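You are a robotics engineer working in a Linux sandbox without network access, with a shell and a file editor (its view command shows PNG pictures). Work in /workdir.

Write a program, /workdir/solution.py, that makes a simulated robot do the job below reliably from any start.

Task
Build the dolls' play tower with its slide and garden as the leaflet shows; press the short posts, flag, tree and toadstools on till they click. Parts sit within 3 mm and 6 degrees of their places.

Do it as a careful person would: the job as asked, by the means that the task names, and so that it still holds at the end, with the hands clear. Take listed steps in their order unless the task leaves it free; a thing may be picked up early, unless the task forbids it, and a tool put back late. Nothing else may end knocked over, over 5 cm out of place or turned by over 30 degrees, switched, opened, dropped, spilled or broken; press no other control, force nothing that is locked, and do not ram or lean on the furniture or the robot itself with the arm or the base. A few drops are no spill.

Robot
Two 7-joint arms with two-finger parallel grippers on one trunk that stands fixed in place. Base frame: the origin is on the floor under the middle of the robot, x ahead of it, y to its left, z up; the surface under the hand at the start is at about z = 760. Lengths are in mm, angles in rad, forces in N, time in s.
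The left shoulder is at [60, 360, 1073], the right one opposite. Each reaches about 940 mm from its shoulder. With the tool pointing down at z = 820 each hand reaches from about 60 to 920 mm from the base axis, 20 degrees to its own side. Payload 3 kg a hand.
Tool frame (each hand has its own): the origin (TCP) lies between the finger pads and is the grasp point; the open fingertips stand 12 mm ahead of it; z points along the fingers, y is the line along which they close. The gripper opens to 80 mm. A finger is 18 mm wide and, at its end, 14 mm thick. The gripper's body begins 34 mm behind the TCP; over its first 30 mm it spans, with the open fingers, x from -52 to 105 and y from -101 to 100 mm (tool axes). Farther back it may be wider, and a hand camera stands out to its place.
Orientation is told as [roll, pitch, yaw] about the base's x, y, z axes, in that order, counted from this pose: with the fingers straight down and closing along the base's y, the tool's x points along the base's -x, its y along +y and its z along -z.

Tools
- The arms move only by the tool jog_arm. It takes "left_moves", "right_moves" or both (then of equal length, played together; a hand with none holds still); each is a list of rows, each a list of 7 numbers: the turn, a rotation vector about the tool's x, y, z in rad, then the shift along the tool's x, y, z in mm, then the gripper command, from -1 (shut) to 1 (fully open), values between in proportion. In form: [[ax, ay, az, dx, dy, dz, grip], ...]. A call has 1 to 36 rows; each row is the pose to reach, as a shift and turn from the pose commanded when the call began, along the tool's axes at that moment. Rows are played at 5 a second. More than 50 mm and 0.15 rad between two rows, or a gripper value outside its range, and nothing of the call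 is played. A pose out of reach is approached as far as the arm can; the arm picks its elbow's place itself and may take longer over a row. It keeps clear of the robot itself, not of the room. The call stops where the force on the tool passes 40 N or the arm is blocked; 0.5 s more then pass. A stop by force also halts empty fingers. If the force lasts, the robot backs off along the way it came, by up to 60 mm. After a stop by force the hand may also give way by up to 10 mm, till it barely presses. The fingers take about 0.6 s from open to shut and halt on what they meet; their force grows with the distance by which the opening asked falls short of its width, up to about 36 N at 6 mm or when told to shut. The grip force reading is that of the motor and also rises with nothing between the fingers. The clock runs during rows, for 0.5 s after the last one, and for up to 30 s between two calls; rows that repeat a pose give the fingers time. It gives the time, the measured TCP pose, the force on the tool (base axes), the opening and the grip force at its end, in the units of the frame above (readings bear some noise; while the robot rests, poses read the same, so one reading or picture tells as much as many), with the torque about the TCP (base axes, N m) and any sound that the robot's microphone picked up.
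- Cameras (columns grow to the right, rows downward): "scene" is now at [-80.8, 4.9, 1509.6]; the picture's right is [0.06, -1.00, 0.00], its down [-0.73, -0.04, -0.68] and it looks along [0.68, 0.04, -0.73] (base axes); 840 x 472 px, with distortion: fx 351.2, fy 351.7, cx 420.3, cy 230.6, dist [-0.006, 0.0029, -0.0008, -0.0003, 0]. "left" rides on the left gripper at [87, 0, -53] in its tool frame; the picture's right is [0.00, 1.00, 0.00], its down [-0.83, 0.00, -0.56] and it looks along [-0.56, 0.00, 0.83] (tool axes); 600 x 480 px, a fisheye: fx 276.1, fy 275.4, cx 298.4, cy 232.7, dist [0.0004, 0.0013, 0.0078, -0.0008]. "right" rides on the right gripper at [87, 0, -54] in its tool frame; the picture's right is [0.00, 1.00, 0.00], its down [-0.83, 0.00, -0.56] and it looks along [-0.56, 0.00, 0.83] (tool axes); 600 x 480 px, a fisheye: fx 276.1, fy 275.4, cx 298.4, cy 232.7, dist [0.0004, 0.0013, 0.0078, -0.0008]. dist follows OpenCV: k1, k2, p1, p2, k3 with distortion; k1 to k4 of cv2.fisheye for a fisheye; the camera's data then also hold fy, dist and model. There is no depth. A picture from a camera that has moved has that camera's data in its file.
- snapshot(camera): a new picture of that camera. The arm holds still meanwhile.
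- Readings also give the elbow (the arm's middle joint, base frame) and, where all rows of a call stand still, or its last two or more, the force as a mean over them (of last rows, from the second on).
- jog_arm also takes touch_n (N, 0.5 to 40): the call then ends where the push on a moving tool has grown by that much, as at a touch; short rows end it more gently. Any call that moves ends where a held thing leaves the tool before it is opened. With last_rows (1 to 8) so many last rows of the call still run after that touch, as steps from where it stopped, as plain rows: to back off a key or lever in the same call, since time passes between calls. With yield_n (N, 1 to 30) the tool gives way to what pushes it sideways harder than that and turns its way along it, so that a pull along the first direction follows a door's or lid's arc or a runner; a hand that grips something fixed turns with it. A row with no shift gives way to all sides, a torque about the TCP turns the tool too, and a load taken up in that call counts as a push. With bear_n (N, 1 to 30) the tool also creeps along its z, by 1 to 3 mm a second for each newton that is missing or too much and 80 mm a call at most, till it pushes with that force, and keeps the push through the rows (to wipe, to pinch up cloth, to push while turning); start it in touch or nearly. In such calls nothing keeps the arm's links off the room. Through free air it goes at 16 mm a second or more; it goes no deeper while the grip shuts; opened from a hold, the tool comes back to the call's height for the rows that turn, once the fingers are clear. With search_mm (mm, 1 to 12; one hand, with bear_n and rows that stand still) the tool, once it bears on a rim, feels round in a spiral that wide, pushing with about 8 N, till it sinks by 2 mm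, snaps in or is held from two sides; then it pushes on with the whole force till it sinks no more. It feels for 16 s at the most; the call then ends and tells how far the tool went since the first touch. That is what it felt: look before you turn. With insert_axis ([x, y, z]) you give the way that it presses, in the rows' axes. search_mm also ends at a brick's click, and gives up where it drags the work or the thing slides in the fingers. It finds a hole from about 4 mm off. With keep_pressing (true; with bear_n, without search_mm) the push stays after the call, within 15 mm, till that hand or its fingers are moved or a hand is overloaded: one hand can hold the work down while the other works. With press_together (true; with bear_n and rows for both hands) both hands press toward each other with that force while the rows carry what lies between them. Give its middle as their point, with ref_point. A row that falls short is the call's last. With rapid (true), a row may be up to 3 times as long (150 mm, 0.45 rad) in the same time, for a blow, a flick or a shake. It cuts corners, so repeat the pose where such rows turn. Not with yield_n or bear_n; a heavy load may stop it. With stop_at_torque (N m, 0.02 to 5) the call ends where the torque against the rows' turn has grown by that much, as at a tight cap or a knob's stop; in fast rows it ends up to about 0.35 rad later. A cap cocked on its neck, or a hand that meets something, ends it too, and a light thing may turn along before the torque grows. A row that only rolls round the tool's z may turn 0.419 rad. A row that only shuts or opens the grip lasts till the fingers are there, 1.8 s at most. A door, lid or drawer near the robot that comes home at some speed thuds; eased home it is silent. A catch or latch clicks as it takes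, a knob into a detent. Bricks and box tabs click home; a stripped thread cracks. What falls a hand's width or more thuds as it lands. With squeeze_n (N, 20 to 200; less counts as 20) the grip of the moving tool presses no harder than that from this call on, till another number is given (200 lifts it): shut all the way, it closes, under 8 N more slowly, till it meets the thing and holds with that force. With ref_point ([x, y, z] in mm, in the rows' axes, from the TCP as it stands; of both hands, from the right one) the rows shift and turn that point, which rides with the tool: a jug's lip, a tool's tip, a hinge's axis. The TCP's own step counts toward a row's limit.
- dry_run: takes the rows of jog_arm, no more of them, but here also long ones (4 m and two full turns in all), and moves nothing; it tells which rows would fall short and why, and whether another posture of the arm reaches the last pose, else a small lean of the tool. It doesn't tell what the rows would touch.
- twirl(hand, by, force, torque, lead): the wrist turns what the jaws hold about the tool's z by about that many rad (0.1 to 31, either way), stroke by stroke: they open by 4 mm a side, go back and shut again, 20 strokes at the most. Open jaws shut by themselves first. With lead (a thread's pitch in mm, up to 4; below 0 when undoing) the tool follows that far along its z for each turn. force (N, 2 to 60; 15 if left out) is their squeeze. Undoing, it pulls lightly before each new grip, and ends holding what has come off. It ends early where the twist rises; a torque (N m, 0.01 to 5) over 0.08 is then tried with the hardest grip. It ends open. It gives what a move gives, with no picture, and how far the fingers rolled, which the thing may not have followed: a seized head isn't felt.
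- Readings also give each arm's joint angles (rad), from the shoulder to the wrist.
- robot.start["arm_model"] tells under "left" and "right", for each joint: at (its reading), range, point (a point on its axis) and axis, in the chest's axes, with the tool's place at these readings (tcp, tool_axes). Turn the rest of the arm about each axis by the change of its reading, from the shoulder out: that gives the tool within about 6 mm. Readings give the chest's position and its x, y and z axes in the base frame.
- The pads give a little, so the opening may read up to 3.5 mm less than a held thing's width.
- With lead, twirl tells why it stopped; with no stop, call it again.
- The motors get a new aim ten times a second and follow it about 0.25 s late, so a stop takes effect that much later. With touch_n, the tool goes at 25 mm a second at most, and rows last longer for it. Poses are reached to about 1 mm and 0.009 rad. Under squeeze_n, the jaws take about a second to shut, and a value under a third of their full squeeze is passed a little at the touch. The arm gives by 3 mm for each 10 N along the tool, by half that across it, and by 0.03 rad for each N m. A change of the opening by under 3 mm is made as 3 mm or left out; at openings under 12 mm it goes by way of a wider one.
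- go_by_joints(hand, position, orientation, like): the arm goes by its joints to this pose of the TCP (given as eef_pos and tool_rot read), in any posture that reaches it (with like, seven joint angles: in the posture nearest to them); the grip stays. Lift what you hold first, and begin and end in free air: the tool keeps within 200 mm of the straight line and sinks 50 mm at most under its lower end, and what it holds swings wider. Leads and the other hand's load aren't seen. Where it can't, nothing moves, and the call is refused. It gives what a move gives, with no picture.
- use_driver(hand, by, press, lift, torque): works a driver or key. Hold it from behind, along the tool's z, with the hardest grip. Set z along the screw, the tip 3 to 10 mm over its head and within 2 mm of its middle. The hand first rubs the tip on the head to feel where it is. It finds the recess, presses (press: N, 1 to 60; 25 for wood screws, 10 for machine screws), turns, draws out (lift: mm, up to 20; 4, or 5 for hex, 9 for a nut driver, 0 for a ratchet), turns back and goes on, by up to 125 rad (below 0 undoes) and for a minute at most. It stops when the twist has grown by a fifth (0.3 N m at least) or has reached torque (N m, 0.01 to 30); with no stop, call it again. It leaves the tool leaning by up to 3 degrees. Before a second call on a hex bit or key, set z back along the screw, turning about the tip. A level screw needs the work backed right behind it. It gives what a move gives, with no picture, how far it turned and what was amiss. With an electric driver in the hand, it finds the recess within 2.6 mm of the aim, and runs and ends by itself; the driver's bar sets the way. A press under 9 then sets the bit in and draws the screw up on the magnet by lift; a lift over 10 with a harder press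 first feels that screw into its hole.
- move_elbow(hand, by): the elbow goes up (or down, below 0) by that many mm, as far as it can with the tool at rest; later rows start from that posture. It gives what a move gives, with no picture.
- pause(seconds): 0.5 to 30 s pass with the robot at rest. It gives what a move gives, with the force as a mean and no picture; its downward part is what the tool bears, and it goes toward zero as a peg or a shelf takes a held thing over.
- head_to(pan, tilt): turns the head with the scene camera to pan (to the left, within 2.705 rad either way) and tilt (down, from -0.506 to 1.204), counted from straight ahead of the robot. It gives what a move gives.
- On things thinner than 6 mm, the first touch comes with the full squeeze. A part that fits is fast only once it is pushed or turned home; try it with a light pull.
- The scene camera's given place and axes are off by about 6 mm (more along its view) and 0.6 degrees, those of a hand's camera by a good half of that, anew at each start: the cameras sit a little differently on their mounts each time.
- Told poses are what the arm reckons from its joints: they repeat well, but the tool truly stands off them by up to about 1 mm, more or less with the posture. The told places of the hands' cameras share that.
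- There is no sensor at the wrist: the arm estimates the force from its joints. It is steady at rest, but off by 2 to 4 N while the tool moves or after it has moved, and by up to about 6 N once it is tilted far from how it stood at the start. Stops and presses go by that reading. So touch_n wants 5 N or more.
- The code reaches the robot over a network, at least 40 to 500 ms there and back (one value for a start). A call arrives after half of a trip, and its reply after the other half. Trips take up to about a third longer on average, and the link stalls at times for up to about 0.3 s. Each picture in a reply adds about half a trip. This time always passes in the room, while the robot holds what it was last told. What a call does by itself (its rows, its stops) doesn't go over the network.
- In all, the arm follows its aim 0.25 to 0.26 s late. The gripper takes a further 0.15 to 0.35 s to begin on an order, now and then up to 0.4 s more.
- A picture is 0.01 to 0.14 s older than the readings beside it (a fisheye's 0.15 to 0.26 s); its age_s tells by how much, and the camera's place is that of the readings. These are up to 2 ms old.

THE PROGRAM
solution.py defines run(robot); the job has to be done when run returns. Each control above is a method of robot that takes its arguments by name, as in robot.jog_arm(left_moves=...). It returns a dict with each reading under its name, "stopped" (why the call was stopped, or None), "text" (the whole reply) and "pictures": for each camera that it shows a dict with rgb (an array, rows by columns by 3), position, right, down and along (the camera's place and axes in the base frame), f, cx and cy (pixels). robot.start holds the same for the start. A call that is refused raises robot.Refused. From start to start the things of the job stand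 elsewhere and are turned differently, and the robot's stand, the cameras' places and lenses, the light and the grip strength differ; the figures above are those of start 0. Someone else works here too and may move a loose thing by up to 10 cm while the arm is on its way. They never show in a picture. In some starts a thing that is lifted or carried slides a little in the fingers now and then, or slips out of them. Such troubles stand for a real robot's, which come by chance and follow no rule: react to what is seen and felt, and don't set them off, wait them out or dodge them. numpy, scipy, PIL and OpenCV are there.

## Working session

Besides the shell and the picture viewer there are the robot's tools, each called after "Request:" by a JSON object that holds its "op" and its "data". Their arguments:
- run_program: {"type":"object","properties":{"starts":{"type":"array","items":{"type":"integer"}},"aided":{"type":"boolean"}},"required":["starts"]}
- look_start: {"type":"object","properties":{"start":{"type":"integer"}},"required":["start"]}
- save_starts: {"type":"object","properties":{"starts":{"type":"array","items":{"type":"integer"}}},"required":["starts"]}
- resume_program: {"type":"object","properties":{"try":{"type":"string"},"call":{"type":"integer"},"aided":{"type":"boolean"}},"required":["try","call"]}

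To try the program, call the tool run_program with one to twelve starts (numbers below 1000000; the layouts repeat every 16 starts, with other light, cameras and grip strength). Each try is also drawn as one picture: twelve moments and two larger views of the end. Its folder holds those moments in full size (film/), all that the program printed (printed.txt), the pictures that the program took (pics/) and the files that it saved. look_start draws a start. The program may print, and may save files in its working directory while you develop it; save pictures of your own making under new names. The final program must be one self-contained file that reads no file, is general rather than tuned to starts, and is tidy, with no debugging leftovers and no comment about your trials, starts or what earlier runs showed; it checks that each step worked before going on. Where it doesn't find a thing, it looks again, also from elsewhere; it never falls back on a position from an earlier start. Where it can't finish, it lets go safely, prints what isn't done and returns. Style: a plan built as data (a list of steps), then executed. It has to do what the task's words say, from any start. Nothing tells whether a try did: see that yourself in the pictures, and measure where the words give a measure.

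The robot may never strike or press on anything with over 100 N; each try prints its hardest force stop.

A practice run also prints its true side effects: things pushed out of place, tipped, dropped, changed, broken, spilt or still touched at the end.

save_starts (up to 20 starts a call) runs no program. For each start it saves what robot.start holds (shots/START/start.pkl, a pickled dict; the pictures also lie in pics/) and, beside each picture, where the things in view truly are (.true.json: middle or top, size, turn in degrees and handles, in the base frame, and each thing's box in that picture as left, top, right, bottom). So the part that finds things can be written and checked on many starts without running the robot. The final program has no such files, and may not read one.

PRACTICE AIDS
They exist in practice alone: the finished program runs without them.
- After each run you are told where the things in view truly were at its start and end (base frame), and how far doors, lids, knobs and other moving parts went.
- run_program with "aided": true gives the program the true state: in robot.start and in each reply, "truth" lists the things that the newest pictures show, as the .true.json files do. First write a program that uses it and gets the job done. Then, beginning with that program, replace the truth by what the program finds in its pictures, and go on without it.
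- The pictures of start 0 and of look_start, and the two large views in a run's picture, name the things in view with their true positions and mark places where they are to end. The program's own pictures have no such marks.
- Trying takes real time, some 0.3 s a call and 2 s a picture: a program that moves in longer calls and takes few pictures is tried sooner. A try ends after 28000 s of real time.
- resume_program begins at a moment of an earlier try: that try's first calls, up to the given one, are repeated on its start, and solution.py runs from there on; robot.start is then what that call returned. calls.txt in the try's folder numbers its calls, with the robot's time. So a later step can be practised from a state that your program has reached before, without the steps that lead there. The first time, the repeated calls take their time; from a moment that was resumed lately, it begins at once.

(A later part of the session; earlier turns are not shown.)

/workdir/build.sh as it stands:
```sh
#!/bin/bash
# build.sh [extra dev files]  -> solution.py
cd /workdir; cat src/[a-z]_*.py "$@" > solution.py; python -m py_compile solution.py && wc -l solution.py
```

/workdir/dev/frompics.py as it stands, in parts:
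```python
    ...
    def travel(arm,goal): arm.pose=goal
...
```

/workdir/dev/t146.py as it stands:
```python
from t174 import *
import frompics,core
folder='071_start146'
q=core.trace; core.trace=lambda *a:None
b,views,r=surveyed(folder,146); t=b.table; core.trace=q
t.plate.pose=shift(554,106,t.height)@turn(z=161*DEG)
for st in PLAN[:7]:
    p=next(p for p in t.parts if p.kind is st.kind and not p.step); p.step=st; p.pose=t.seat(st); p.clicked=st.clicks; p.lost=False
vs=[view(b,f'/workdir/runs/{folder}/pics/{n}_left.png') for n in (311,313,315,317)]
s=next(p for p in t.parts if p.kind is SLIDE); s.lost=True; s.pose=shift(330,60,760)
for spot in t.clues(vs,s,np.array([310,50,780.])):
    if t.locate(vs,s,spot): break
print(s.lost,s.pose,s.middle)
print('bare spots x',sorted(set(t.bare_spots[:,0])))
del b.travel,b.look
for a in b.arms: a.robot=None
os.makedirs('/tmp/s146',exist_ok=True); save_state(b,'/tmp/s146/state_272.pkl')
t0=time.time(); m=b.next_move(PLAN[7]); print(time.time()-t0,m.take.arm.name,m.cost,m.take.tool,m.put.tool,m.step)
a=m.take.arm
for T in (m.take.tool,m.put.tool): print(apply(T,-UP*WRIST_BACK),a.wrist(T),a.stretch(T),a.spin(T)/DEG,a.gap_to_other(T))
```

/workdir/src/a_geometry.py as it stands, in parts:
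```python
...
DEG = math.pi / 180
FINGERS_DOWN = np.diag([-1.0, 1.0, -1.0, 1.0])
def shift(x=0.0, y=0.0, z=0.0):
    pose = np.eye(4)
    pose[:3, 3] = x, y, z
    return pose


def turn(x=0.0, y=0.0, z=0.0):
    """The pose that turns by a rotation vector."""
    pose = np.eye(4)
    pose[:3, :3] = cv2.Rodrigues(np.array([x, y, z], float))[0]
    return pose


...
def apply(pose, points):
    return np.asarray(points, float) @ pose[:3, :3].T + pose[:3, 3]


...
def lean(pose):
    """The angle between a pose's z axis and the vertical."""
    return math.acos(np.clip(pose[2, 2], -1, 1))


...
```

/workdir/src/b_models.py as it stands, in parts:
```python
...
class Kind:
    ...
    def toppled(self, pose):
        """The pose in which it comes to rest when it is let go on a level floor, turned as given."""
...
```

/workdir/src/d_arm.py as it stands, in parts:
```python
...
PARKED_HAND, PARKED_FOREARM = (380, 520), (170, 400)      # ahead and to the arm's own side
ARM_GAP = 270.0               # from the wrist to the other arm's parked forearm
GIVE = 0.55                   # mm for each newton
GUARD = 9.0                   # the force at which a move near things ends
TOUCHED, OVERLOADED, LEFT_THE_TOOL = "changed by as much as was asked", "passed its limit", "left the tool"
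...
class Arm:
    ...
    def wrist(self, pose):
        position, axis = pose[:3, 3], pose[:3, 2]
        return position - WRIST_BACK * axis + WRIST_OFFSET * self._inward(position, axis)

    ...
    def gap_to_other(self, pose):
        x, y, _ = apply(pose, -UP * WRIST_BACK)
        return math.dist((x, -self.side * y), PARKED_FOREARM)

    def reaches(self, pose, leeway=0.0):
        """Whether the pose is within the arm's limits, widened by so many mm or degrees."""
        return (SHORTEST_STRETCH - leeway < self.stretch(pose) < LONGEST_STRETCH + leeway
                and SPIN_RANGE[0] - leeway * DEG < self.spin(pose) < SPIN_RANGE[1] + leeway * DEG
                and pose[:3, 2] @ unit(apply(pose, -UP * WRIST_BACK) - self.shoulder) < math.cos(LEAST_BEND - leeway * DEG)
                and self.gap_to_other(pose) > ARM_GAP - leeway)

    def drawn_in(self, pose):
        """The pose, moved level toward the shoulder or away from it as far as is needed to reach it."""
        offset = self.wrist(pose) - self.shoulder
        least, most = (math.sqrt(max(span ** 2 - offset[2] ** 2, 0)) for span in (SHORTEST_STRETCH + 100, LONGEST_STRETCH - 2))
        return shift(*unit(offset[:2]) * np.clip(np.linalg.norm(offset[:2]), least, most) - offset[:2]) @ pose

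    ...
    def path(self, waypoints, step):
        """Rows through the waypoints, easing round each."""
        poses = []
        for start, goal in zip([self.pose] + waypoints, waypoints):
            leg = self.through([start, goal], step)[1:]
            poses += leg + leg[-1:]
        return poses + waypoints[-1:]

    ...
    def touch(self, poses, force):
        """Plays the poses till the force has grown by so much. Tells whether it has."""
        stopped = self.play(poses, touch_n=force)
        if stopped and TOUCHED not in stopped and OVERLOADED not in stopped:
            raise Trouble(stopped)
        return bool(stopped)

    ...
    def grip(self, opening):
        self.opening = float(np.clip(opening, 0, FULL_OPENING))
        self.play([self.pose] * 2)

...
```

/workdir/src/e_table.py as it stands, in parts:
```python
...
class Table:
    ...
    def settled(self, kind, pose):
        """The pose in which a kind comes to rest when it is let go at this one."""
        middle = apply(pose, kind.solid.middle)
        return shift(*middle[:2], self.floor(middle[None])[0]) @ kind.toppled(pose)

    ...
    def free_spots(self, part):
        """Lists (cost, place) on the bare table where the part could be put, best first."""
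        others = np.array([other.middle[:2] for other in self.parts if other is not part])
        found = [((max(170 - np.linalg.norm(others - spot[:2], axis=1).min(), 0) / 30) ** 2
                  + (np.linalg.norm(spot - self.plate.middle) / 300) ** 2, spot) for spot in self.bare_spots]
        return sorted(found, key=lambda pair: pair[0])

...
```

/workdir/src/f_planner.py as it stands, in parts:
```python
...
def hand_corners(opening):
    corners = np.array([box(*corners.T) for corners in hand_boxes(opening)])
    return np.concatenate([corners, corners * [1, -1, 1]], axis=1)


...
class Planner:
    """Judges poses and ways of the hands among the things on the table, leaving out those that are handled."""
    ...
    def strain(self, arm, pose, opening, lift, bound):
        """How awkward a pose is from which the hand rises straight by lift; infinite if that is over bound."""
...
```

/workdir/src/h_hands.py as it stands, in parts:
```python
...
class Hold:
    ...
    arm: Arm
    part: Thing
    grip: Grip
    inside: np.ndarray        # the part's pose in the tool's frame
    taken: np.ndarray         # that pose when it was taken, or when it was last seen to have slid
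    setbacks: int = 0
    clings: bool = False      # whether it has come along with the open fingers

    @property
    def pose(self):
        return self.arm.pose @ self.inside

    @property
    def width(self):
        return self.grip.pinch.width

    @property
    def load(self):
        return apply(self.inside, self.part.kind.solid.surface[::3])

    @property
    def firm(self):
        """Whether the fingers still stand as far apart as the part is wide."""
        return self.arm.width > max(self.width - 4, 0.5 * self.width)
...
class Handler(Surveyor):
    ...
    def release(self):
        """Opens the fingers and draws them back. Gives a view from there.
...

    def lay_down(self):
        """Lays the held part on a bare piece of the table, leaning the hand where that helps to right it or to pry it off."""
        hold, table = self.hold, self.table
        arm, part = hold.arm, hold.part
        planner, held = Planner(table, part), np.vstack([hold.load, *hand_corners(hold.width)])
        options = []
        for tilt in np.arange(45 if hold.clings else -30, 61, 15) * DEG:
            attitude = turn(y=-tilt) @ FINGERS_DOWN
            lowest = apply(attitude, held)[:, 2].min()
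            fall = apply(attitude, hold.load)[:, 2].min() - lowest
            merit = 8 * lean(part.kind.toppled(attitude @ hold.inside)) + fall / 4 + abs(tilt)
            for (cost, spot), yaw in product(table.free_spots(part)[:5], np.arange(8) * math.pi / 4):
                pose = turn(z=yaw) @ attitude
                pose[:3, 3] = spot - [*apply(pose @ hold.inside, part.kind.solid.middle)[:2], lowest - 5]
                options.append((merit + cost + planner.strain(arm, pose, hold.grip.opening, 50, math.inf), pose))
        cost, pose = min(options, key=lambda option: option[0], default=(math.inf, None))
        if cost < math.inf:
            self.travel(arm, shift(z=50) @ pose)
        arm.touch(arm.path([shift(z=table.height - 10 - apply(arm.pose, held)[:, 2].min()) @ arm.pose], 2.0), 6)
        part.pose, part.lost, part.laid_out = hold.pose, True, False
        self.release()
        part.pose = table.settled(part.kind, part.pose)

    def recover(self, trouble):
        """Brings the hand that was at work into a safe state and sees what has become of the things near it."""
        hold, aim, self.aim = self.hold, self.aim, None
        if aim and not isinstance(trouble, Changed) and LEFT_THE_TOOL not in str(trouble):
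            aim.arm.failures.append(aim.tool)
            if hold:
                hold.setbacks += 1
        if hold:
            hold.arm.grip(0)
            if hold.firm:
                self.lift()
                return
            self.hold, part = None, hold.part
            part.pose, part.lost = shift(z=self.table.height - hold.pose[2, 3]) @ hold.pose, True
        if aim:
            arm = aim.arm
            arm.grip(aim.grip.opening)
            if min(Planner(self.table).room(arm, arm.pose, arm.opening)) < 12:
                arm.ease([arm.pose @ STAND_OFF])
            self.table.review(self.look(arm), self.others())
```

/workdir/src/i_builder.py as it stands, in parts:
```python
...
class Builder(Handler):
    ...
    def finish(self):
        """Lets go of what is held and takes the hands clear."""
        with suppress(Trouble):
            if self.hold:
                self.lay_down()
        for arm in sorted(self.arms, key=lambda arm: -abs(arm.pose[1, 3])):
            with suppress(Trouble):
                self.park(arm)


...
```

```bash
cd /workdir; python - <<'EOF'
import re
p='src/d_arm.py'; s=open(p).read()
s=s.replace('''ARM_GAP = 270.0               # from the wrist to the other arm's parked forearm
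''','''ARM_GAP = 270.0               # from the wrist to the other arm's parked forearm
BODY_FRONT = 160.0            # the wrist stays ahead of this, clear of the robot's body
''')
s=s.replace('''                and self.gap_to_other(pose) > ARM_GAP - leeway)
''','''                and self.gap_to_other(pose) > ARM_GAP - leeway and self.wrist(pose)[0] > BODY_FRONT - leeway)
''')
s=s.replace('''        """The pose, moved level toward the shoulder or away from it as far as is needed to reach it."""
        offset = self.wrist(pose) - self.shoulder
''','''        """The pose, moved level from the body and toward the shoulder or away from it as far as is needed to reach it."""
        pose = shift(x=max(BODY_FRONT + 25 - self.wrist(pose)[0], 0)) @ pose
        offset = self.wrist(pose) - self.shoulder
''')
open(p,'w').write(s)
p='src/h_hands.py'; s=open(p).read()
old=s[s.index('    def lay_down(self):'):s.index('    def recover(self, trouble):')]
new='''    def let_down(self):
        """Lowers the held part onto whatever is under it, and lets go."""
        hold, table = self.hold, self.table
        arm, part = hold.arm, hold.part
        arm.touch(arm.path([shift(z=table.height - 10 - apply(arm.pose, hold.bulk)[:, 2].min()) @ arm.pose], 2.0), 6)
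        part.pose, part.lost, part.laid_out = hold.pose, True, False
        self.release()
        part.pose = table.settled(part.kind, part.pose)

    def lay_down(self):
        """Lays the held part on a bare piece of the table, leaning the hand where that helps to right it or to pry it off."""
        hold, table = self.hold, self.table
        arm, part = hold.arm, hold.part
        planner, options = Planner(table, part), []
        for tilt in np.arange(45 if hold.clings else -30, 61, 15) * DEG:
            attitude = turn(y=-tilt) @ FINGERS_DOWN
            lowest = apply(attitude, hold.bulk)[:, 2].min()
            fall = apply(attitude, hold.load)[:, 2].min() - lowest
            merit = 8 * lean(part.kind.toppled(attitude @ hold.inside)) + fall / 4 + abs(tilt)
            for (cost, spot), yaw in product(table.free_spots(part)[:5], np.arange(8) * math.pi / 4):
                pose = turn(z=yaw) @ attitude
                pose[:3, 3] = spot - [*apply(pose @ hold.inside, part.kind.solid.middle)[:2], lowest - 5]
                options.append((merit + cost + planner.strain(arm, pose, hold.grip.opening, 50, math.inf), pose))
        cost, pose = min(options, key=lambda option: option[0], default=(math.inf, None))
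        if cost < math.inf:
            self.travel(arm, shift(z=50) @ pose)
        self.let_down()

'''
s=s.replace(old,new)
s=s.replace('''    @property
    def firm(self):
''','''    @property
    def bulk(self):
        """Points round the part and the hand, in the tool's frame."""
        return np.vstack([self.load, *hand_corners(self.width)])

    @property
    def firm(self):
''')
open(p,'w').write(s)
p='src/i_builder.py'; s=open(p).read()
s=s.replace('''        """Lets go of what is held and takes the hands clear."""
        with suppress(Trouble):
            if self.hold:
                self.lay_down()
''','''        """Lets go of what is held, on a bare spot or else right where it is, and takes the hands clear."""
        for let_go in (self.lay_down, self.let_down):
            with suppress(Trouble):
                if self.hold:
                    let_go()
''')
open(p,'w').write(s)
EOF
diff -r src old/src_068; grep -n "def shift" -A6 src/a_geometry.py; cd dev; time python t146.py
```

```text
diff -r src/d_arm.py old/src_068/d_arm.py
16d15
< BODY_FRONT = 160.0            # the wrist stays ahead of this, clear of the robot's body
119c118
<                 and self.gap_to_other(pose) > ARM_GAP - leeway and self.wrist(pose)[0] > BODY_FRONT - leeway)
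---
>                 and self.gap_to_other(pose) > ARM_GAP - leeway)
122,123c121
<         """The pose, moved level from the body and toward the shoulder or away from it as far as is needed to reach it."""
<         pose = shift(x=max(BODY_FRONT + 25 - self.wrist(pose)[0], 0)) @ pose
---
>         """The pose, moved level toward the shoulder or away from it as far as is needed to reach it."""
diff -r src/h_hands.py old/src_068/h_hands.py
56,60d55
<     def bulk(self):
<         """Points round the part and the hand, in the tool's frame."""
<         return np.vstack([self.load, *hand_corners(self.width)])
< 
<     @property
378,386d372
<     def let_down(self):
<         """Lowers the held part onto whatever is under it, and lets go."""
<         hold, table = self.hold, self.table
<         arm, part = hold.arm, hold.part
<         arm.touch(arm.path([shift(z=table.height - 10 - apply(arm.pose, hold.bulk)[:, 2].min()) @ arm.pose], 2.0), 6)
<         part.pose, part.lost, part.laid_out = hold.pose, True, False
<         self.release()
<         part.pose = table.settled(part.kind, part.pose)
< 
391c377,378
<         planner, options = Planner(table, part), []
---
>         planner, held = Planner(table, part), np.vstack([hold.load, *hand_corners(hold.width)])
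>         options = []
394c381
<             lowest = apply(attitude, hold.bulk)[:, 2].min()
---
>             lowest = apply(attitude, held)[:, 2].min()
404c391,394
<         self.let_down()
---
>         arm.touch(arm.path([shift(z=table.height - 10 - apply(arm.pose, held)[:, 2].min()) @ arm.pose], 2.0), 6)
>         part.pose, part.lost, part.laid_out = hold.pose, True, False
>         self.release()
>         part.pose = table.settled(part.kind, part.pose)
diff -r src/i_builder.py old/src_068/i_builder.py
196,200c196,199
<         """Lets go of what is held, on a bare spot or else right where it is, and takes the hands clear."""
<         for let_go in (self.lay_down, self.let_down):
<             with suppress(Trouble):
<                 if self.hold:
<                     let_go()
---
>         """Lets go of what is held and takes the hands clear."""
>         with suppress(Trouble):
>             if self.hold:
>                 self.lay_down()
24:def shift(x=0.0, y=0.0, z=0.0):
25-    pose = np.eye(4)
26-    pose[:3, 3] = x, y, z
27-    return pose
28-
29-
30-def turn(x=0.0, y=0.0, z=0.0):
locate slide [284.  80. 794.] | 992 [282. 112. 785.] 90 0.83 1.00 | 988 [282. 112. 785.] 90 0.83 1.00 | 979 [282. 112. 785.] 90 0.82 1.00
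False [[  1.    -0.     0.01 281.7 ]
 [  0.01  -0.    -1.   112.07]
 [  0.     1.    -0.   785.07]
 [  0.     0.     0.     1.  ]] [281.51  72.72 785.06]
bare spots x [np.float64(250.0), np.float64(306.0), np.float64(362.0)]
0.34584808349609375 right 9.244153781465473 [[  0.01  -1.    -0.   243.52]
 [ -0.83  -0.01   0.56  83.63]
 [ -0.56  -0.    -0.83 812.08]
 [  0.     0.     0.     1.  ]] [[ -0.56   0.    -0.83 333.07]
 [  0.     1.     0.   122.3 ]
 [  0.83   0.    -0.56 788.24]
 [  0.     0.     0.     1.  ]] None
[243.92 -32.19 983.65] [187.68 -88.34 945.88] 326.0172064669629 -40.01442593225777 438.46413540293514
[504.68 122.3  903.99] [473.8   53.78 949.77] 598.0219201733652 51.13797227878012 434.88611843532874
real	0m38.282s
user	0m43.690s
sys	0m0.279s
```

```bash
cd /workdir; cat dev/cfg.json; ./build.sh dev/rec.py
```

```text
{"state":"/tmp/s146/state_272.pkl","until":"railing 1"}
2721 solution.py
```

Request:
{"op": "resume_program", "data": {"try": "071_start146", "call": 272}}

```text
start 146: the program ran to its end; ended at 2079 s after 402 calls; force stops 0; side effects: tower chute on the floor; picture: runs/075_start146/film.png
truly, at the start (base frame, mm): tower lawn plate middle [557.0, 105.0, 770.0], turned 161.0 degrees; toy sandpit middle [772.0, -177.0, 773.0], turned -87.0 degrees; tall post middle [600.0, 404.0, 808.0], turned -90.0 degrees; tall post middle [600.0, 360.0, 808.0], turned -90.0 degrees; tall post middle [600.0, 316.0, 808.0], turned -90.0 degrees; tall post middle [600.0, 272.0, 808.0], turned -90.0 degrees; tower deck middle [688.0, 368.0, 776.0], turned -90.0 degrees; slide chute middle [859.0, -128.0, 804.0], turned -87.0 degrees; toy ladder middle [767.0, -86.0, 804.0], turned 93.0 degrees; toy railing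 middle [688.0, 274.0, 787.0], turned 0.0 degrees; toy railing middle [826.0, 274.0, 787.0], turned 0.0 degrees; tower roof middle [826.0, 366.0, 794.0], turned -90.0 degrees; short post middle [555.0, 404.0, 804.0], turned -90.0 degrees; short post middle [555.0, 360.0, 804.0], turned -90.0 degrees; short post middle [555.0, 316.0, 804.0], turned -90.0 degrees; short post middle [555.0, 272.0, 804.0], turned -90.0 degrees
truly, at the end (base frame, mm): tower lawn plate middle [554.0, 106.0, 770.0], turned 161.0 degrees; toy sandpit middle [583.0, 72.0, 777.0], turned -19.0 degrees; tall post middle [600.0, 404.0, 808.0], turned -90.0 degrees; tall post middle [600.0, 360.0, 808.0], turned -90.0 degrees; tall post middle [600.0, 316.0, 808.0], turned -90.0 degrees; tall post middle [600.0, 272.0, 808.0], turned -90.0 degrees; tower deck middle [583.0, 72.0, 829.0], turned 71.0 degrees; slide chute middle [355.0, 533.0, 12.0], turned 21.0 degrees; toy ladder middle [643.0, 51.0, 808.0], turned -19.0 degrees; toy railing middle [688.0, 274.0, 787.0], turned 0.0 degrees; toy railing middle [826.0, 274.0, 787.0], turned 0.0 degrees; tower roof middle [826.0, 366.0, 794.0], turned -90.0 degrees; short post middle [558.0, 123.0, 809.0], turned -50.0 degrees; short post middle [532.0, 47.0, 809.0], turned 102.0 degrees; short post middle [608.0, 22.0, 809.0], turned 42.0 degrees; short post middle [633.0, 98.0, 809.0], turned -124.0 degrees
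slide: stopped in row 5 (right hand): the held thing left the tool; the commanded pose is now the measured one
Stopped: the slide is not to be found
Not done: slide, railing 1, railing 2, tall post 1, tall post 2, tall post 3, tall post 4, roof, trunk, flag, toadstool 1, toadstool 2, crown
calls 402 real s 1108 cpu s 226
```

```bash
cd /workdir; cp old/clean_068.py solution.py; cut -c1-260 runs/075_start146/trace.txt | head -70; sed -n 270,330p runs/075_start146/calls.txt | tr '\n' ';'
```

```text
[272] state slide
[272] == slide None right 34 56 (-38.3, 23.75, 26) 9.2
[278] part [ 1.46  0.24 -0.18  0.   -0.    0.  ] 0.55 0.62 351
[283] elbow right 40 [ 153.  -75. 1203.] [ 207. -120. 1239.] 1.3 [ 1.46  0.98 -0.82  1.6   1.13  1.88  0.29] [ 1.12  0.8  -0.36  1.63  0.85  1.66  0.41]
[284] hold [0.4 1.2 0.2] [1.3 0.1 0.4] 0.87 0.96 292 
[284] off [ 1.65  0.76 48.9 ] 1.1
[286] hold [0.4 1.2 0.2] [1.3 0.  0.4] 0.90 0.91 307 
[286] off [-0.47  0.49 14.51] 0.2
[288] hold [0.4 1.2 0.3] [1.3 0.1 0.4] 0.86 0.91 296 
[288] off [0.26 0.36 3.69] 0.2
[289] sunk [0.2  0.45 0.83] [-2.4  1.2 -2.9]
[292] released 0.90 1.00 305 0.19 0.32 70
[292] == slide slide right 8 8 (-28, 0, 63) 0.4
[296] part [ 4.46 -1.08  0.07  0.    0.   -0.06] 0.92 0.95 586
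[300] TROUBLE stopped in row 5 (right hand): the held thing left the tool; the commanded pose is now the measured one
[305] elbow right 31 [ -97. -457. 1342.] [ -52. -320. 1377.] 0.8 [ 0.28 -0.79 -0.64  2.57 -0.45  1.29  0.4 ] [-0.39 -0.63 -0.07  2.59 -0.04  1.18  0.03]
[307] elbow left 71 [-152.  138. 1184.] [  38.  279. 1389.] 0.1 [-0.54 -1.23  1.5   2.58  1.33  1.32  0.52] [-0.19 -0.22  1.16  2.69  0.38  0.57  1.11]
[322] locate slide [250.   3. 793.] | 12 [234.  23. 808.] 102 0.17 0.37 | 6 [244. -27. 800.] 85 0.12 0.49 | 5 [200.  20. 781.] 46 0.12 0.40
[323] heard thud, thud
[336] elbow left 56 [  -3.   97. 1256.] [  85.  286. 1390.] 0.1 [-1.03 -0.97  1.52  2.6   1.18  1.09  0.61] [-0.65 -0.19  1.11  2.69  0.32  0.56  1.19]
[361] tray [ 0.16 -0.08 -0.81 -0.    0.   -0.  ] 0.73 1771
[361] locate slide [595. 287. 803.] | 1 [565. 291. 809.] 75 0.09 0.11 | 0 [570. 296. 772.] 49 0.06 0.13 | 0 [617. 312. 764.] 0 0.06 0.10
[364] elbow left 41 [  81.  143. 1316.] [ -12.  251. 1372.] 0.5 [-1.4  -0.9   0.77  2.55  0.59  1.36 -0.53] [-0.8  -0.65  0.29  2.58  0.19  1.19 -0.17]
[366] elbow right 53 [ 108.  -91. 1253.] [ 182. -230. 1347.] 0.8 [-1.45 -0.91  1.8   2.03  1.02  1.12  0.72] [-2.06 -0.35  2.56  2.1   0.27  0.77  1.17]
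[373] tray [ 1.45  0.57 -1.95 -0.    0.    0.  ] 0.77 1872
[373] locate slide [ 588. -103.  798.] | 0 [ 592. -103.  744.] 29 0.03 0.06 | 0 [ 581. -114.  754.] 43 0.03 0.05 | 0 [ 571. -119.  795.] 105 0.03 0.04
[376] elbow right 50 [-100. -547. 1288.] [ -94. -456. 1344.] 0.7 [-2.53  1.01  2.3   2.53 -0.69  1.45  0.64] [-2.86  0.78  2.51  2.56 -0.45  1.28  0.41]
[378] elbow left 31 [ 320.  363. 1270.] [ 292.  300. 1295.] 0.4 [-0.24  0.73  0.8   1.72 -0.62  0.96  1.71] [ 0.14  0.58  0.34  1.75 -0.24  0.86  1.5 ]
[383] elbow left 30 [ 321.  380. 1269.] [ 295.  307. 1294.] 0.2 [-0.3   0.73  0.76  1.69 -0.59  0.97 -1.18] [ 0.14  0.58  0.23  1.71 -0.16  0.87 -1.43]
[395] tray [ 1.81 -0.06 -1.4  -0.   -0.    0.  ] 0.74 1590
[395] locate slide [608. 305. 791.] | 1 [568. 356. 807.] 90 0.08 0.13 | 0 [597. 318. 759.] 16 0.08 0.09 | 0 [629. 355. 789.] 90 0.05 0.12
[398] elbow right 30 [ -94. -456. 1344.] [ -95. -457. 1343.] 0.4 [-2.86  0.78  2.51  2.56 -0.45  1.28  0.41] [-2.85  0.79  2.51  2.56 -0.45  1.28  0.41]
[400] unwound right [-1.87  0.38  1.94  2.01 -0.37  1.3   0.28] [-0.13 -0.12  0.06  2.02  0.    1.24 -0.  ] 0.9 0.8 None
[408] elbow right 37 [ 335. -396. 1246.] [ 308. -316. 1280.] 0.4 [-0.35  0.83  0.84  1.63 -0.82  0.86 -2.51] [ 0.08  0.64  0.28  1.67 -0.29  0.7  -2.78]
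[409] tray [-7.44  0.54 -2.23 -0.01  0.   -0.  ] 0.73 1951
[418] tray [-0.89 -0.83 -1.45 -0.    0.    0.  ] 0.74 2105
[418] locate slide [ 938. -113.  855.] | 0 [ 940. -118.  877.] 120 0.06 0.13 | 0 [ 938. -110.  876.] 114 0.06 0.12 | 0 [ 938. -111.  872.] 112 0.06 0.11
[424] elbow left 36 [ 288.  482. 1273.] [ 284.  400. 1307.] 0.2 [-0.75  0.74  0.92  1.77 -0.66  1.07  0.4 ] [-0.32  0.53  0.4   1.8  -0.24  0.94  0.16]
[429] elbow left 30 [ 281.  471. 1286.] [ 280.  412. 1309.] 0.3 [-0.71  0.67  0.82  1.87 -0.76  0.74 -2.48] [-0.4   0.53  0.46  1.9  -0.43  0.63 -2.68]
[430] tray [ 0.63  0.47 -1.29 -0.01 -0.   -0.  ] 0.68 1981
[439] tray [-10.23   0.2   -1.97  -0.     0.    -0.  ] 0.76 1487
[439] locate slide [933. 300. 808.] | 0 [923. 260. 830.] 88 0.06 0.09 | 0 [945. 285. 839.] 141 0.06 0.10 | 0 [976. 301. 815.] 77 0.06 0.10
[448] tray [ 7.58  0.14 -0.98 -0.01  0.    0.01] 0.66 1536
[448] locate slide [588. 339. 789.] | 1 [569. 354. 789.] 90 0.07 0.13 | 0 [611. 366. 764.] 23 0.07 0.10 | 0 [571. 357. 782.] 82 0.05 0.14
[466] tray [ 0.13 -0.19 -0.97 -0.01  0.   -0.  ] 0.71 1691
[466] locate slide [594. 351. 797.] | 1 [569. 331. 773.] 72 0.06 0.16 | 0 [578. 334. 779.] 63 0.06 0.10 | 0 [640. 343. 786.] 73 0.06 0.08
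[479] elbow left 71 [-152.  136. 1181.] [  30.  273. 1386.] 0.2 [-0.54 -1.24  1.5   2.58  1.33  1.32  0.52] [-0.24 -0.25  1.22  2.68  0.43  0.58  1.08]
[486] faint slide 0.0 0.0 0
[499] elbow right 74 [-155. -132. 1165.] [  46. -283. 1390.] 0.4 [-0.55 -1.29  1.5   2.58  1.36  1.37  0.5 ] [-0.15 -0.2   1.1   2.69  0.34  0.56  1.14]
[514] elbow right 28 [ 266. -394. 1324.] [ 231. -326. 1349.] 2.6 [-0.51  0.53  1.02  2.06 -0.59  0.88 -1.14] [-0.04  0.33  0.51  2.09 -0.23  0.78 -1.38]
[516] tray [ 8.45  0.4  -1.07 -0.    0.   -0.  ] 0.86 1924
[516] locate slide [567. -74. 804.] | 0 [ 568. -101.  820.] 90 0.04 0.06 | 0 [570. -45. 812.] 100 0.03 0.06 | 0 [568. -94. 800.] 59 0.04 0.05
[519] elbow right 34 [  57. -165. 1335.] [  -7. -243. 1371.] 0.6 [-1.28 -0.82  0.69  2.56  0.5   1.31 -0.46] [-0.85 -0.66  0.34  2.58  0.22  1.2  -0.2 ]
[521] elbow left 57 [  -5.   95. 1252.] [  80.  279. 1389.] 0.3 [-1.02 -0.98  1.51  2.6   1.19  1.1   0.61] [-0.69 -0.22  1.16  2.69  0.37  0.58  1.15]
[546] tray [ 0.28 -0.58 -0.96  0.    0.    0.  ] 0.74 1749
[546] locate slide [598. 288. 801.] | 1 [569. 306. 807.] 104 0.07 0.13 | 1 [567. 330. 779.] 61 0.07 0.15 | 0 [569. 312. 798.] 90 0.06 0.10
[549] elbow left 43 [  90.  136. 1308.] [ -18.  260. 1374.] 0.7 [-1.44 -0.93  0.79  2.54  0.62  1.39 -0.56] [-0.75 -0.64  0.25  2.58  0.16  1.19 -0.14]
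[551] elbow right 31 [ 146. -159. 1316.] [ 180. -221. 1343.] 0.2 [-1.64 -0.57  2.09  2.06  0.65  0.89  0.93] [-2.01 -0.37  2.5   2.09  0.31  0.78  1.15]
[558] tray [ 0.19 -0.02 -2.06 -0.    0.    0.  ] 0.83 2000
[558] locate slide [587. -98. 798.] | 0 [621. -72. 753.] 65 0.06 0.08 | 0 [ 573. -135.  789.] 90 0.03 0.07 | 0 [601. -99. 742.] 39 0.04 0.06
[561] elbow right 49 [ -99. -544. 1291.] [ -96. -477. 1335.] 0.6 [-2.54  0.99  2.3   2.53 -0.68  1.45  0.62] [-2.77  0.82  2.45  2.55 -0.5   1.31  0.45]
[563] elbow left 29 [ 316.  355. 1275.] [ 300.  318. 1291.] 0.4 [-0.2   0.7   0.74  1.72 -0.56  0.95  1.69] [ 0.02  0.61  0.47  1.73 -0.34  0.89  1.56]
[568] elbow left 38 [ 328.  403. 1255.] [ 305.  336. 1288.] 0.5 [-0.4   0.81  0.9   1.68 -0.73  1.02 -1.12] [-0.05  0.62  0.45  1.71 -0.33  0.88 -1.33]
[580] tray [ 1.28  0.32 -1.7   0.   -0.    0.  ] 0.73 1588
[580] locate slide [608. 305. 793.] | 1 [565. 296. 821.] 94 0.07 0.15 | 1 [564. 296. 818.] 90 0.06 0.13 | 0 [586. 287. 778.] 73 0.06 0.11
[583] elbow right 34 [ -96. -477. 1335.] [ -94. -461. 1342.] 0.4 [-2.77  0.82  2.45  2.55 -0.5   1.31  0.45] [-2.83  0.79  2.49  2.56 -0.46  1.29  0.41]
[585] unwound right [-1.95  0.34  2.    2.02 -0.32  1.27  0.25] [-0.13 -0.12  0.05  2.03  0.    1.23 -0.01] 0.6 0.6 None
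[593] elbow right 36 [ 331. -396. 1252.] [ 302. -310. 1287.] 0.9 [-0.36  0.8   0.83  1.67 -0.82  0.85 -2.5 ] [ 0.13  0.61  0.23  1.71 -0.26  0.68 -2.8 ]
[594] tray [ 0.73  0.46 -1.48 -0.01 -0.    0.  ] 0.68 1638
[603] tray [-9.02 -0.59 -0.75 -0.01  0.    0.  ] 0.75 2128
270 719.3 s jog_arm;271 719.8 s snapshot;272 724.5 s jog_arm;273 733.1 s jog_arm;274 735.2 s jog_arm;275 743.0 s jog_arm;276 743.6 s snapshot;277 748.9 s jog_arm;278 749.3 s snapshot;279 753.9 s jog_arm;280 755.7 s jog_arm;281 757.6 s jog_arm;282 764.8 s jog_arm;283 766.5 s move_elbow;284 766.9 s snapshot;285 769.9 s jog_arm;286 770.3 s snapshot;287 772.4 s jog_arm;288 772.8 s snapshot;289 775.5 s jog_arm;290 777.1 s jog_arm;291 780.2 s jog_arm;292 780.6 s snapshot;293 787.5 s jog_arm;294 787.9 s snapshot;295 791.9 s jog_arm;296 792.4 s snapshot;297 796.1 s jog_arm;298 798.3 s jog_arm;299 800.2 s jog_arm;300 802.0 s jog_arm;301 803.4 s jog_arm;302 805.3 s jog_arm;303 805.8 s snapshot;304 812.6 s jog_arm;305 814.8 s move_elbow;306 820.1 s jog_arm;307 822.6 s move_elbow;308 823.0 s snapshot;309 827.4 s jog_arm;310 827.9 s snapshot;311 832.6 s jog_arm;312 833.0 s snapshot;313 837.7 s jog_arm;314 838.2 s snapshot;315 847.6 s jog_arm;316 848.0 s snapshot;317 852.4 s jog_arm;318 852.8 s snapshot;319 857.1 s jog_arm;320 857.5 s snapshot;321 862.4 s jog_arm;322 862.8 s snapshot;323 881.5 s jog_arm;324 884.6 s jog_arm;325 890.0 s jog_arm;326 890.7 s snapshot;327 895.0 s jog_arm;328 895.4 s snapshot;329 899.8 s jog_arm;330 900.2 s snapshot;
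```

View /workdir/runs/075_start146/film.png

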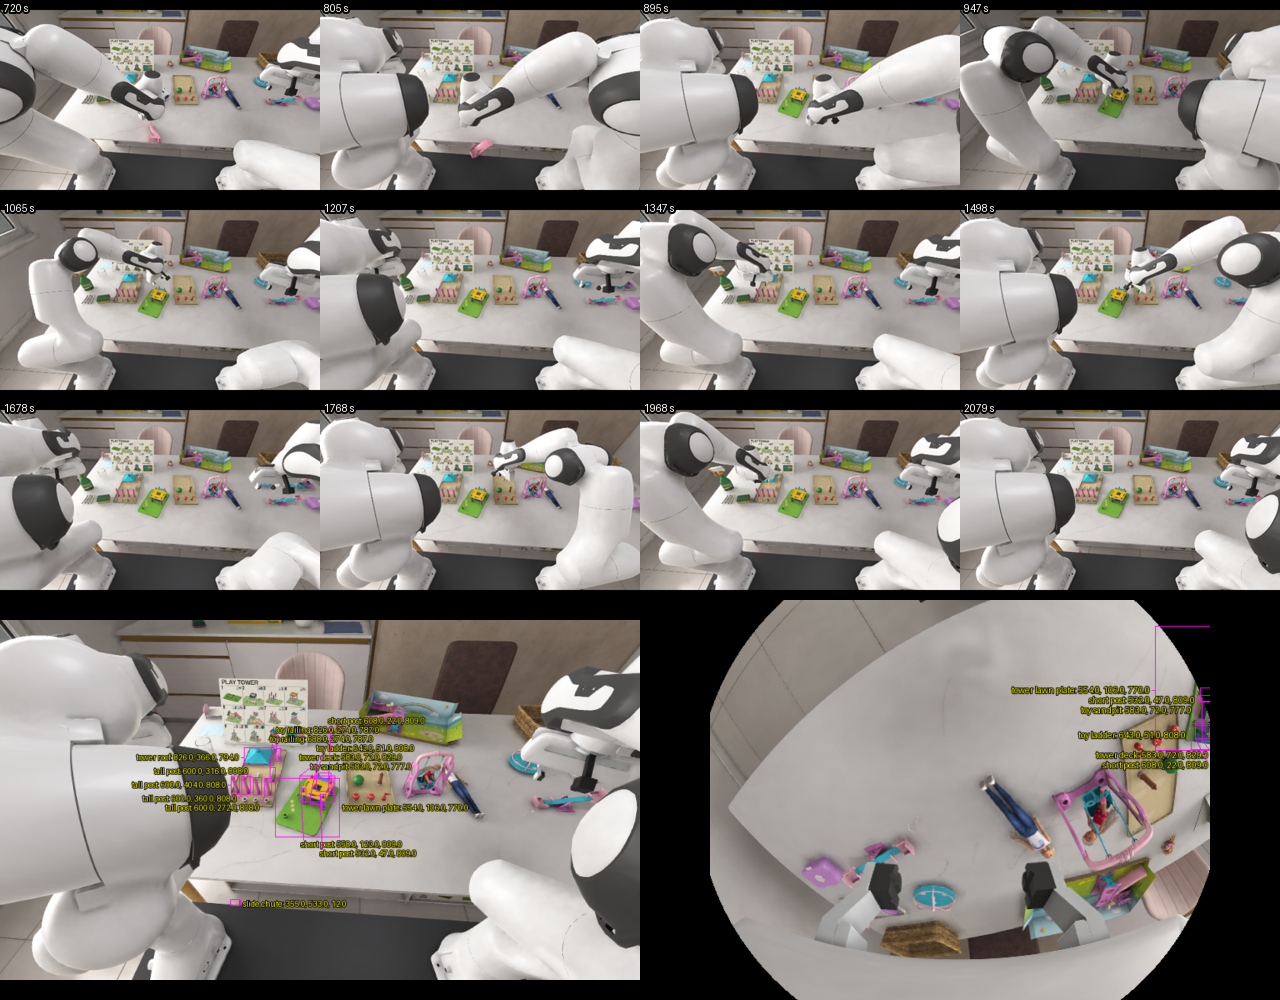

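```bash
cd /workdir; cat dev/sheet.py; python dev/sheet.py 075_start146 272 332 v; ls runs/075_start146/pics | head -40 | tr '\n' ' '; cat > dev/t75.py <<'EOF'
from core import *
st,log=pickle.load(open('/workdir/runs/075_start146/rec.pkl','rb'))
for i,(nm,kw,rep) in enumerate(log[:56]):
    if nm=='snapshot': continue
    a='left' if ('left_moves' in kw or kw.get('hand')=='left') else 'right'
    print(i+273,nm,a,rep.get('clock'),np.array(rep[a+'_eef_pos']),np.array(rep[a+'_tool_rot']),rep[a+'_width'],np.array(rep[a+'_ft_force']),np.array(rep[a+'_elbow']).round(),len(kw.get(a+'_moves',[])),rep.get('heard'),(rep['stopped'] or '')[:60])
EOF
cd dev; python t75.py
```

```text
import sys,glob,cv2,numpy as np,os
d,a,b=sys.argv[1],int(sys.argv[2]),int(sys.argv[3]); out=sys.argv[4] if len(sys.argv)>4 else 'v'
fs=[f for f in sorted(glob.glob(f'/workdir/runs/{d}/pics/*.png')) if a<=int(os.path.basename(f).split('_')[0])<=b]
ims=[]
for f in fs:
    im=np.ascontiguousarray(cv2.imread(f)[::-1,::-1][40:400,100:500]); cv2.putText(im,os.path.basename(f)[:-4],(5,22),0,.7,(0,0,255),2); ims.append(im)
ims+=[np.zeros_like(ims[0])]*(-len(ims)%5)
cv2.imwrite(f'/workdir/pics/{out}.png',np.vstack([np.hstack(ims[i:i+5]) for i in range(0,len(ims),5)]))
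322_right.json 322_right.png 324_right.json 324_right.png 331_right.json 331_right.png 333_right.json 333_right.png 335_right.json 335_right.png 339_right.json 339_right.png 341_right.json 341_right.png 343_right.json 343_right.png 351_right.json 351_right.png 356_left.json 356_left.png 358_left.json 358_left.png 360_left.json 360_left.png 362_left.json 362_left.png 364_left.json 364_left.png 367_left.json 367_left.png 369_left.json 369_left.png 371_left.json 371_left.png 375_right.json 375_right.png 378_right.json 378_right.png 380_right.json 380_right.png 273 jog_arm left 733.1 [ 372.6  465.1 1099. ] [-0.02 -0.02 -0.02] 80.0 [-1.6  0.4 -0.8] [ -33.  211. 1348.] 36 None 
274 jog_arm left 735.2 [ 380.9  519.2 1100. ] [ 0.   -0.    0.45] 80.0 [-1.1 -1.4 -0.9] [  16.  212. 1361.] 6 None 
275 jog_arm right 743.0 [245.7  18.4 909.5] [-0.01 -0.6   1.58] 27.9 [ 1.   2.1 -2.5] [ 130. -326. 1390.] 34 None 
277 jog_arm right 748.9 [242.2  58.2 849.4] [-0.01 -0.59  1.58] 27.9 [ 0.6  2.7 -0.6] [  17. -205. 1357.] 6 None 
279 jog_arm right 753.9 [243.6  83.3 811.5] [ 0.   -0.59  1.58] 27.9 [-0.1  1.7 -2.1] [  -8. -156. 1319.] 10 None 
280 jog_arm right 755.7 [243.5  83.3 811.5] [ 0.   -0.59  1.58] 18.1 [-0.2  1.5 -2.1] [  -8. -156. 1319.] 2 None 
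281 jog_arm right 757.6 [243.5  83.3 825.3] [ 0.   -0.59  1.58] 18.1 [ 1.5  1.7 -5.9] [  -2. -169. 1330.] 4 None 
282 jog_arm right 764.8 [333.3 122.3 837.8] [-0.01  0.97 -0.01] 18.1 [-2.8  3.7 -4.4] [ 153.  -75. 1203.] 30 None 
283 move_elbow right 766.5 [334.2 121.4 837.7] [-0.    0.97 -0.01] 18.1 [-4.2  2.3 -3.7] [ 207. -120. 1239.] 0 None 
285 jog_arm right 769.9 [331.7 121.9 802.5] [-0.03  0.97 -0.04] 18.1 [-2.1  2.4 -0.9] [ 213. -111. 1219.] 5 None 
287 jog_arm right 772.4 [332.5 121.8 791.4] [-0.03  0.97 -0.04] 18.1 [-2.5  3.2 -1.1] [ 216. -109. 1212.] 3 None 
289 jog_arm right 775.5 [332.5 121.7 789.1] [-0.05  0.98 -0.05] 18.1 [-2.4  1.2 -2.9] [ 217. -108. 1210.] 12 None stopped in row 7 (right hand): the force on the tool changed
290 jog_arm right 777.1 [332.4 121.8 789.1] [-0.05  0.98 -0.05] 27.9 [-2.4  1.2 -3.1] [ 217. -108. 1210.] 2 None 
291 jog_arm right 780.2 [369.  122.2 814.3] [-0.05  0.98 -0.05] 27.9 [-2.   1.3 -4.5] [ 233. -116. 1205.] 5 None 
293 jog_arm right 787.5 [306.6  96.  928.5] [ 0.   -0.14  1.57] 61.0 [ 0.2  1.8 -1. ] [ 106. -261. 1381.] 28 None 
295 jog_arm right 791.9 [304.7 105.4 869.9] [ 0.   -0.14  1.57] 61.0 [-0.7  3.2 -0.9] [ 112. -212. 1360.] 5 None 
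297 jog_arm right 796.1 [310.  111.  824.9] [ 0.   -0.14  1.5 ] 61.0 [ 0.3  0.9 -1.6] [ 123. -178. 1337.] 10 None 
298 jog_arm right 798.3 [310.  111.  825.1] [ 0.   -0.14  1.5 ] 50.0 [ 0.4  1.1 -1.5] [ 123. -178. 1337.] 2 None 
299 jog_arm right 800.2 [310.3 110.7 838.6] [ 0.   -0.14  1.5 ] 50.0 [ 1.   3.3 -3.3] [ 120. -187. 1343.] 4 None 
300 jog_arm right 802.0 [315.5 110.4 925.7] [-0.   -0.14  1.46] 40.1 [-1.6  1.7 -1.6] [ 107. -245. 1375.] 22 None stopped in row 5 (right hand): the held thing left the tool;
301 jog_arm right 803.4 [315.4 110.4 925.8] [-0.   -0.14  1.46] 0.0 [-1.9  1.9 -1.7] [ 107. -245. 1375.] 2 None 
302 jog_arm right 805.3 [315.4 110.5 925.8] [-0.   -0.14  1.46] 61.2 [-1.9  1.9 -1.7] [ 107. -245. 1375.] 2 None 
304 jog_arm right 812.6 [ 377.5 -520.9 1098.8] [ 0.    0.   -0.46] 61.2 [-0.1  5.   0.3] [ -97. -457. 1342.] 28 None 
305 move_elbow right 814.8 [ 377.7 -520.1 1098.9] [ 0.    0.   -0.46] 61.2 [-1.6  2.  -0.3] [ -52. -320. 1377.] 0 None 
306 jog_arm left 820.1 [308.3  38.9 899.7] [0.   0.   0.48] 80.0 [-1.8 -1.5  0.8] [-152.  138. 1184.] 22 None 
307 move_elbow left 822.6 [308.2  38.9 899.6] [0.   0.   0.48] 80.0 [-1.  -1.7 -1.4] [  38.  279. 1389.] 0 None 
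309 jog_arm left 827.4 [320.5  73.8 902.2] [ 0.    0.08 -0.83] 80.0 [ 0.1 -1.3 -2.1] [  54.  298. 1394.] 16 None 
311 jog_arm left 832.6 [356.9  83.5 900.3] [-0.01  0.   -2.31] 80.0 [-2.   0.8  0. ] [  82.  309. 1395.] 18 None 
313 jog_arm left 837.7 [358.7  34.8 903.3] [-0.    0.17  2.48] 80.0 [-1.2 -0.6 -0.2] [  98.  304. 1393.] 18 None 
315 jog_arm left 847.6 [225.3  -9.2 912.5] [-0.   -0.    0.22] 80.0 [ 0.8 -2.8 -1.2] [ -52.  270. 1366.] 35 None 
317 jog_arm left 852.4 [241.3  20.  915.7] [ 0.    0.09 -1.07] 80.0 [ 0.  -1.  -1.7] [  -1.  295. 1387.] 16 None 
319 jog_arm left 857.1 [276.2  19.1 912.9] [-0.01  0.   -2.57] 80.0 [-0.5  0.5  0.1] [  47.  307. 1395.] 16 None 
321 jog_arm left 862.4 [269.7 -27.  915.6] [-0.    0.17  2.23] 80.0 [ 1.2  0.3 -1.3] [  69.  303. 1395.] 18 None 
323 jog_arm left 881.5 [ 349.8  399.4 1100.3] [-0.02 -0.04 -0.55] 80.0 [ 1.  -1.  -0.2] [ -91.  206. 1318.] 36 thud, thud 
324 jog_arm left 884.6 [ 380.2  519.7 1101. ] [ 0.   -0.    0.46] 80.0 [ 0.9 -0.3 -0.1] [  25.  198. 1355.] 11 None 
325 jog_arm right 890.0 [312.1 -42.2 899.2] [ 0.    0.   -0.48] 61.2 [-1.7  1.8 -2.5] [  27. -269. 1385.] 22 None 
327 jog_arm right 895.0 [323.4 -76.3 901.8] [0.   0.09 0.82] 61.2 [-0.7  0.7 -3. ] [  53. -294. 1393.] 16 None 
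```

```bash
cd /workdir; python dev/sheet.py 075_start146 335 378 v; python -c "
import cv2; im=cv2.imread('pics/v.png'); cv2.imwrite('pics/v.png',cv2.resize(im,None,fx=.8,fy=.8,interpolation=cv2.INTER_AREA))"
```

```text
(no output)
```

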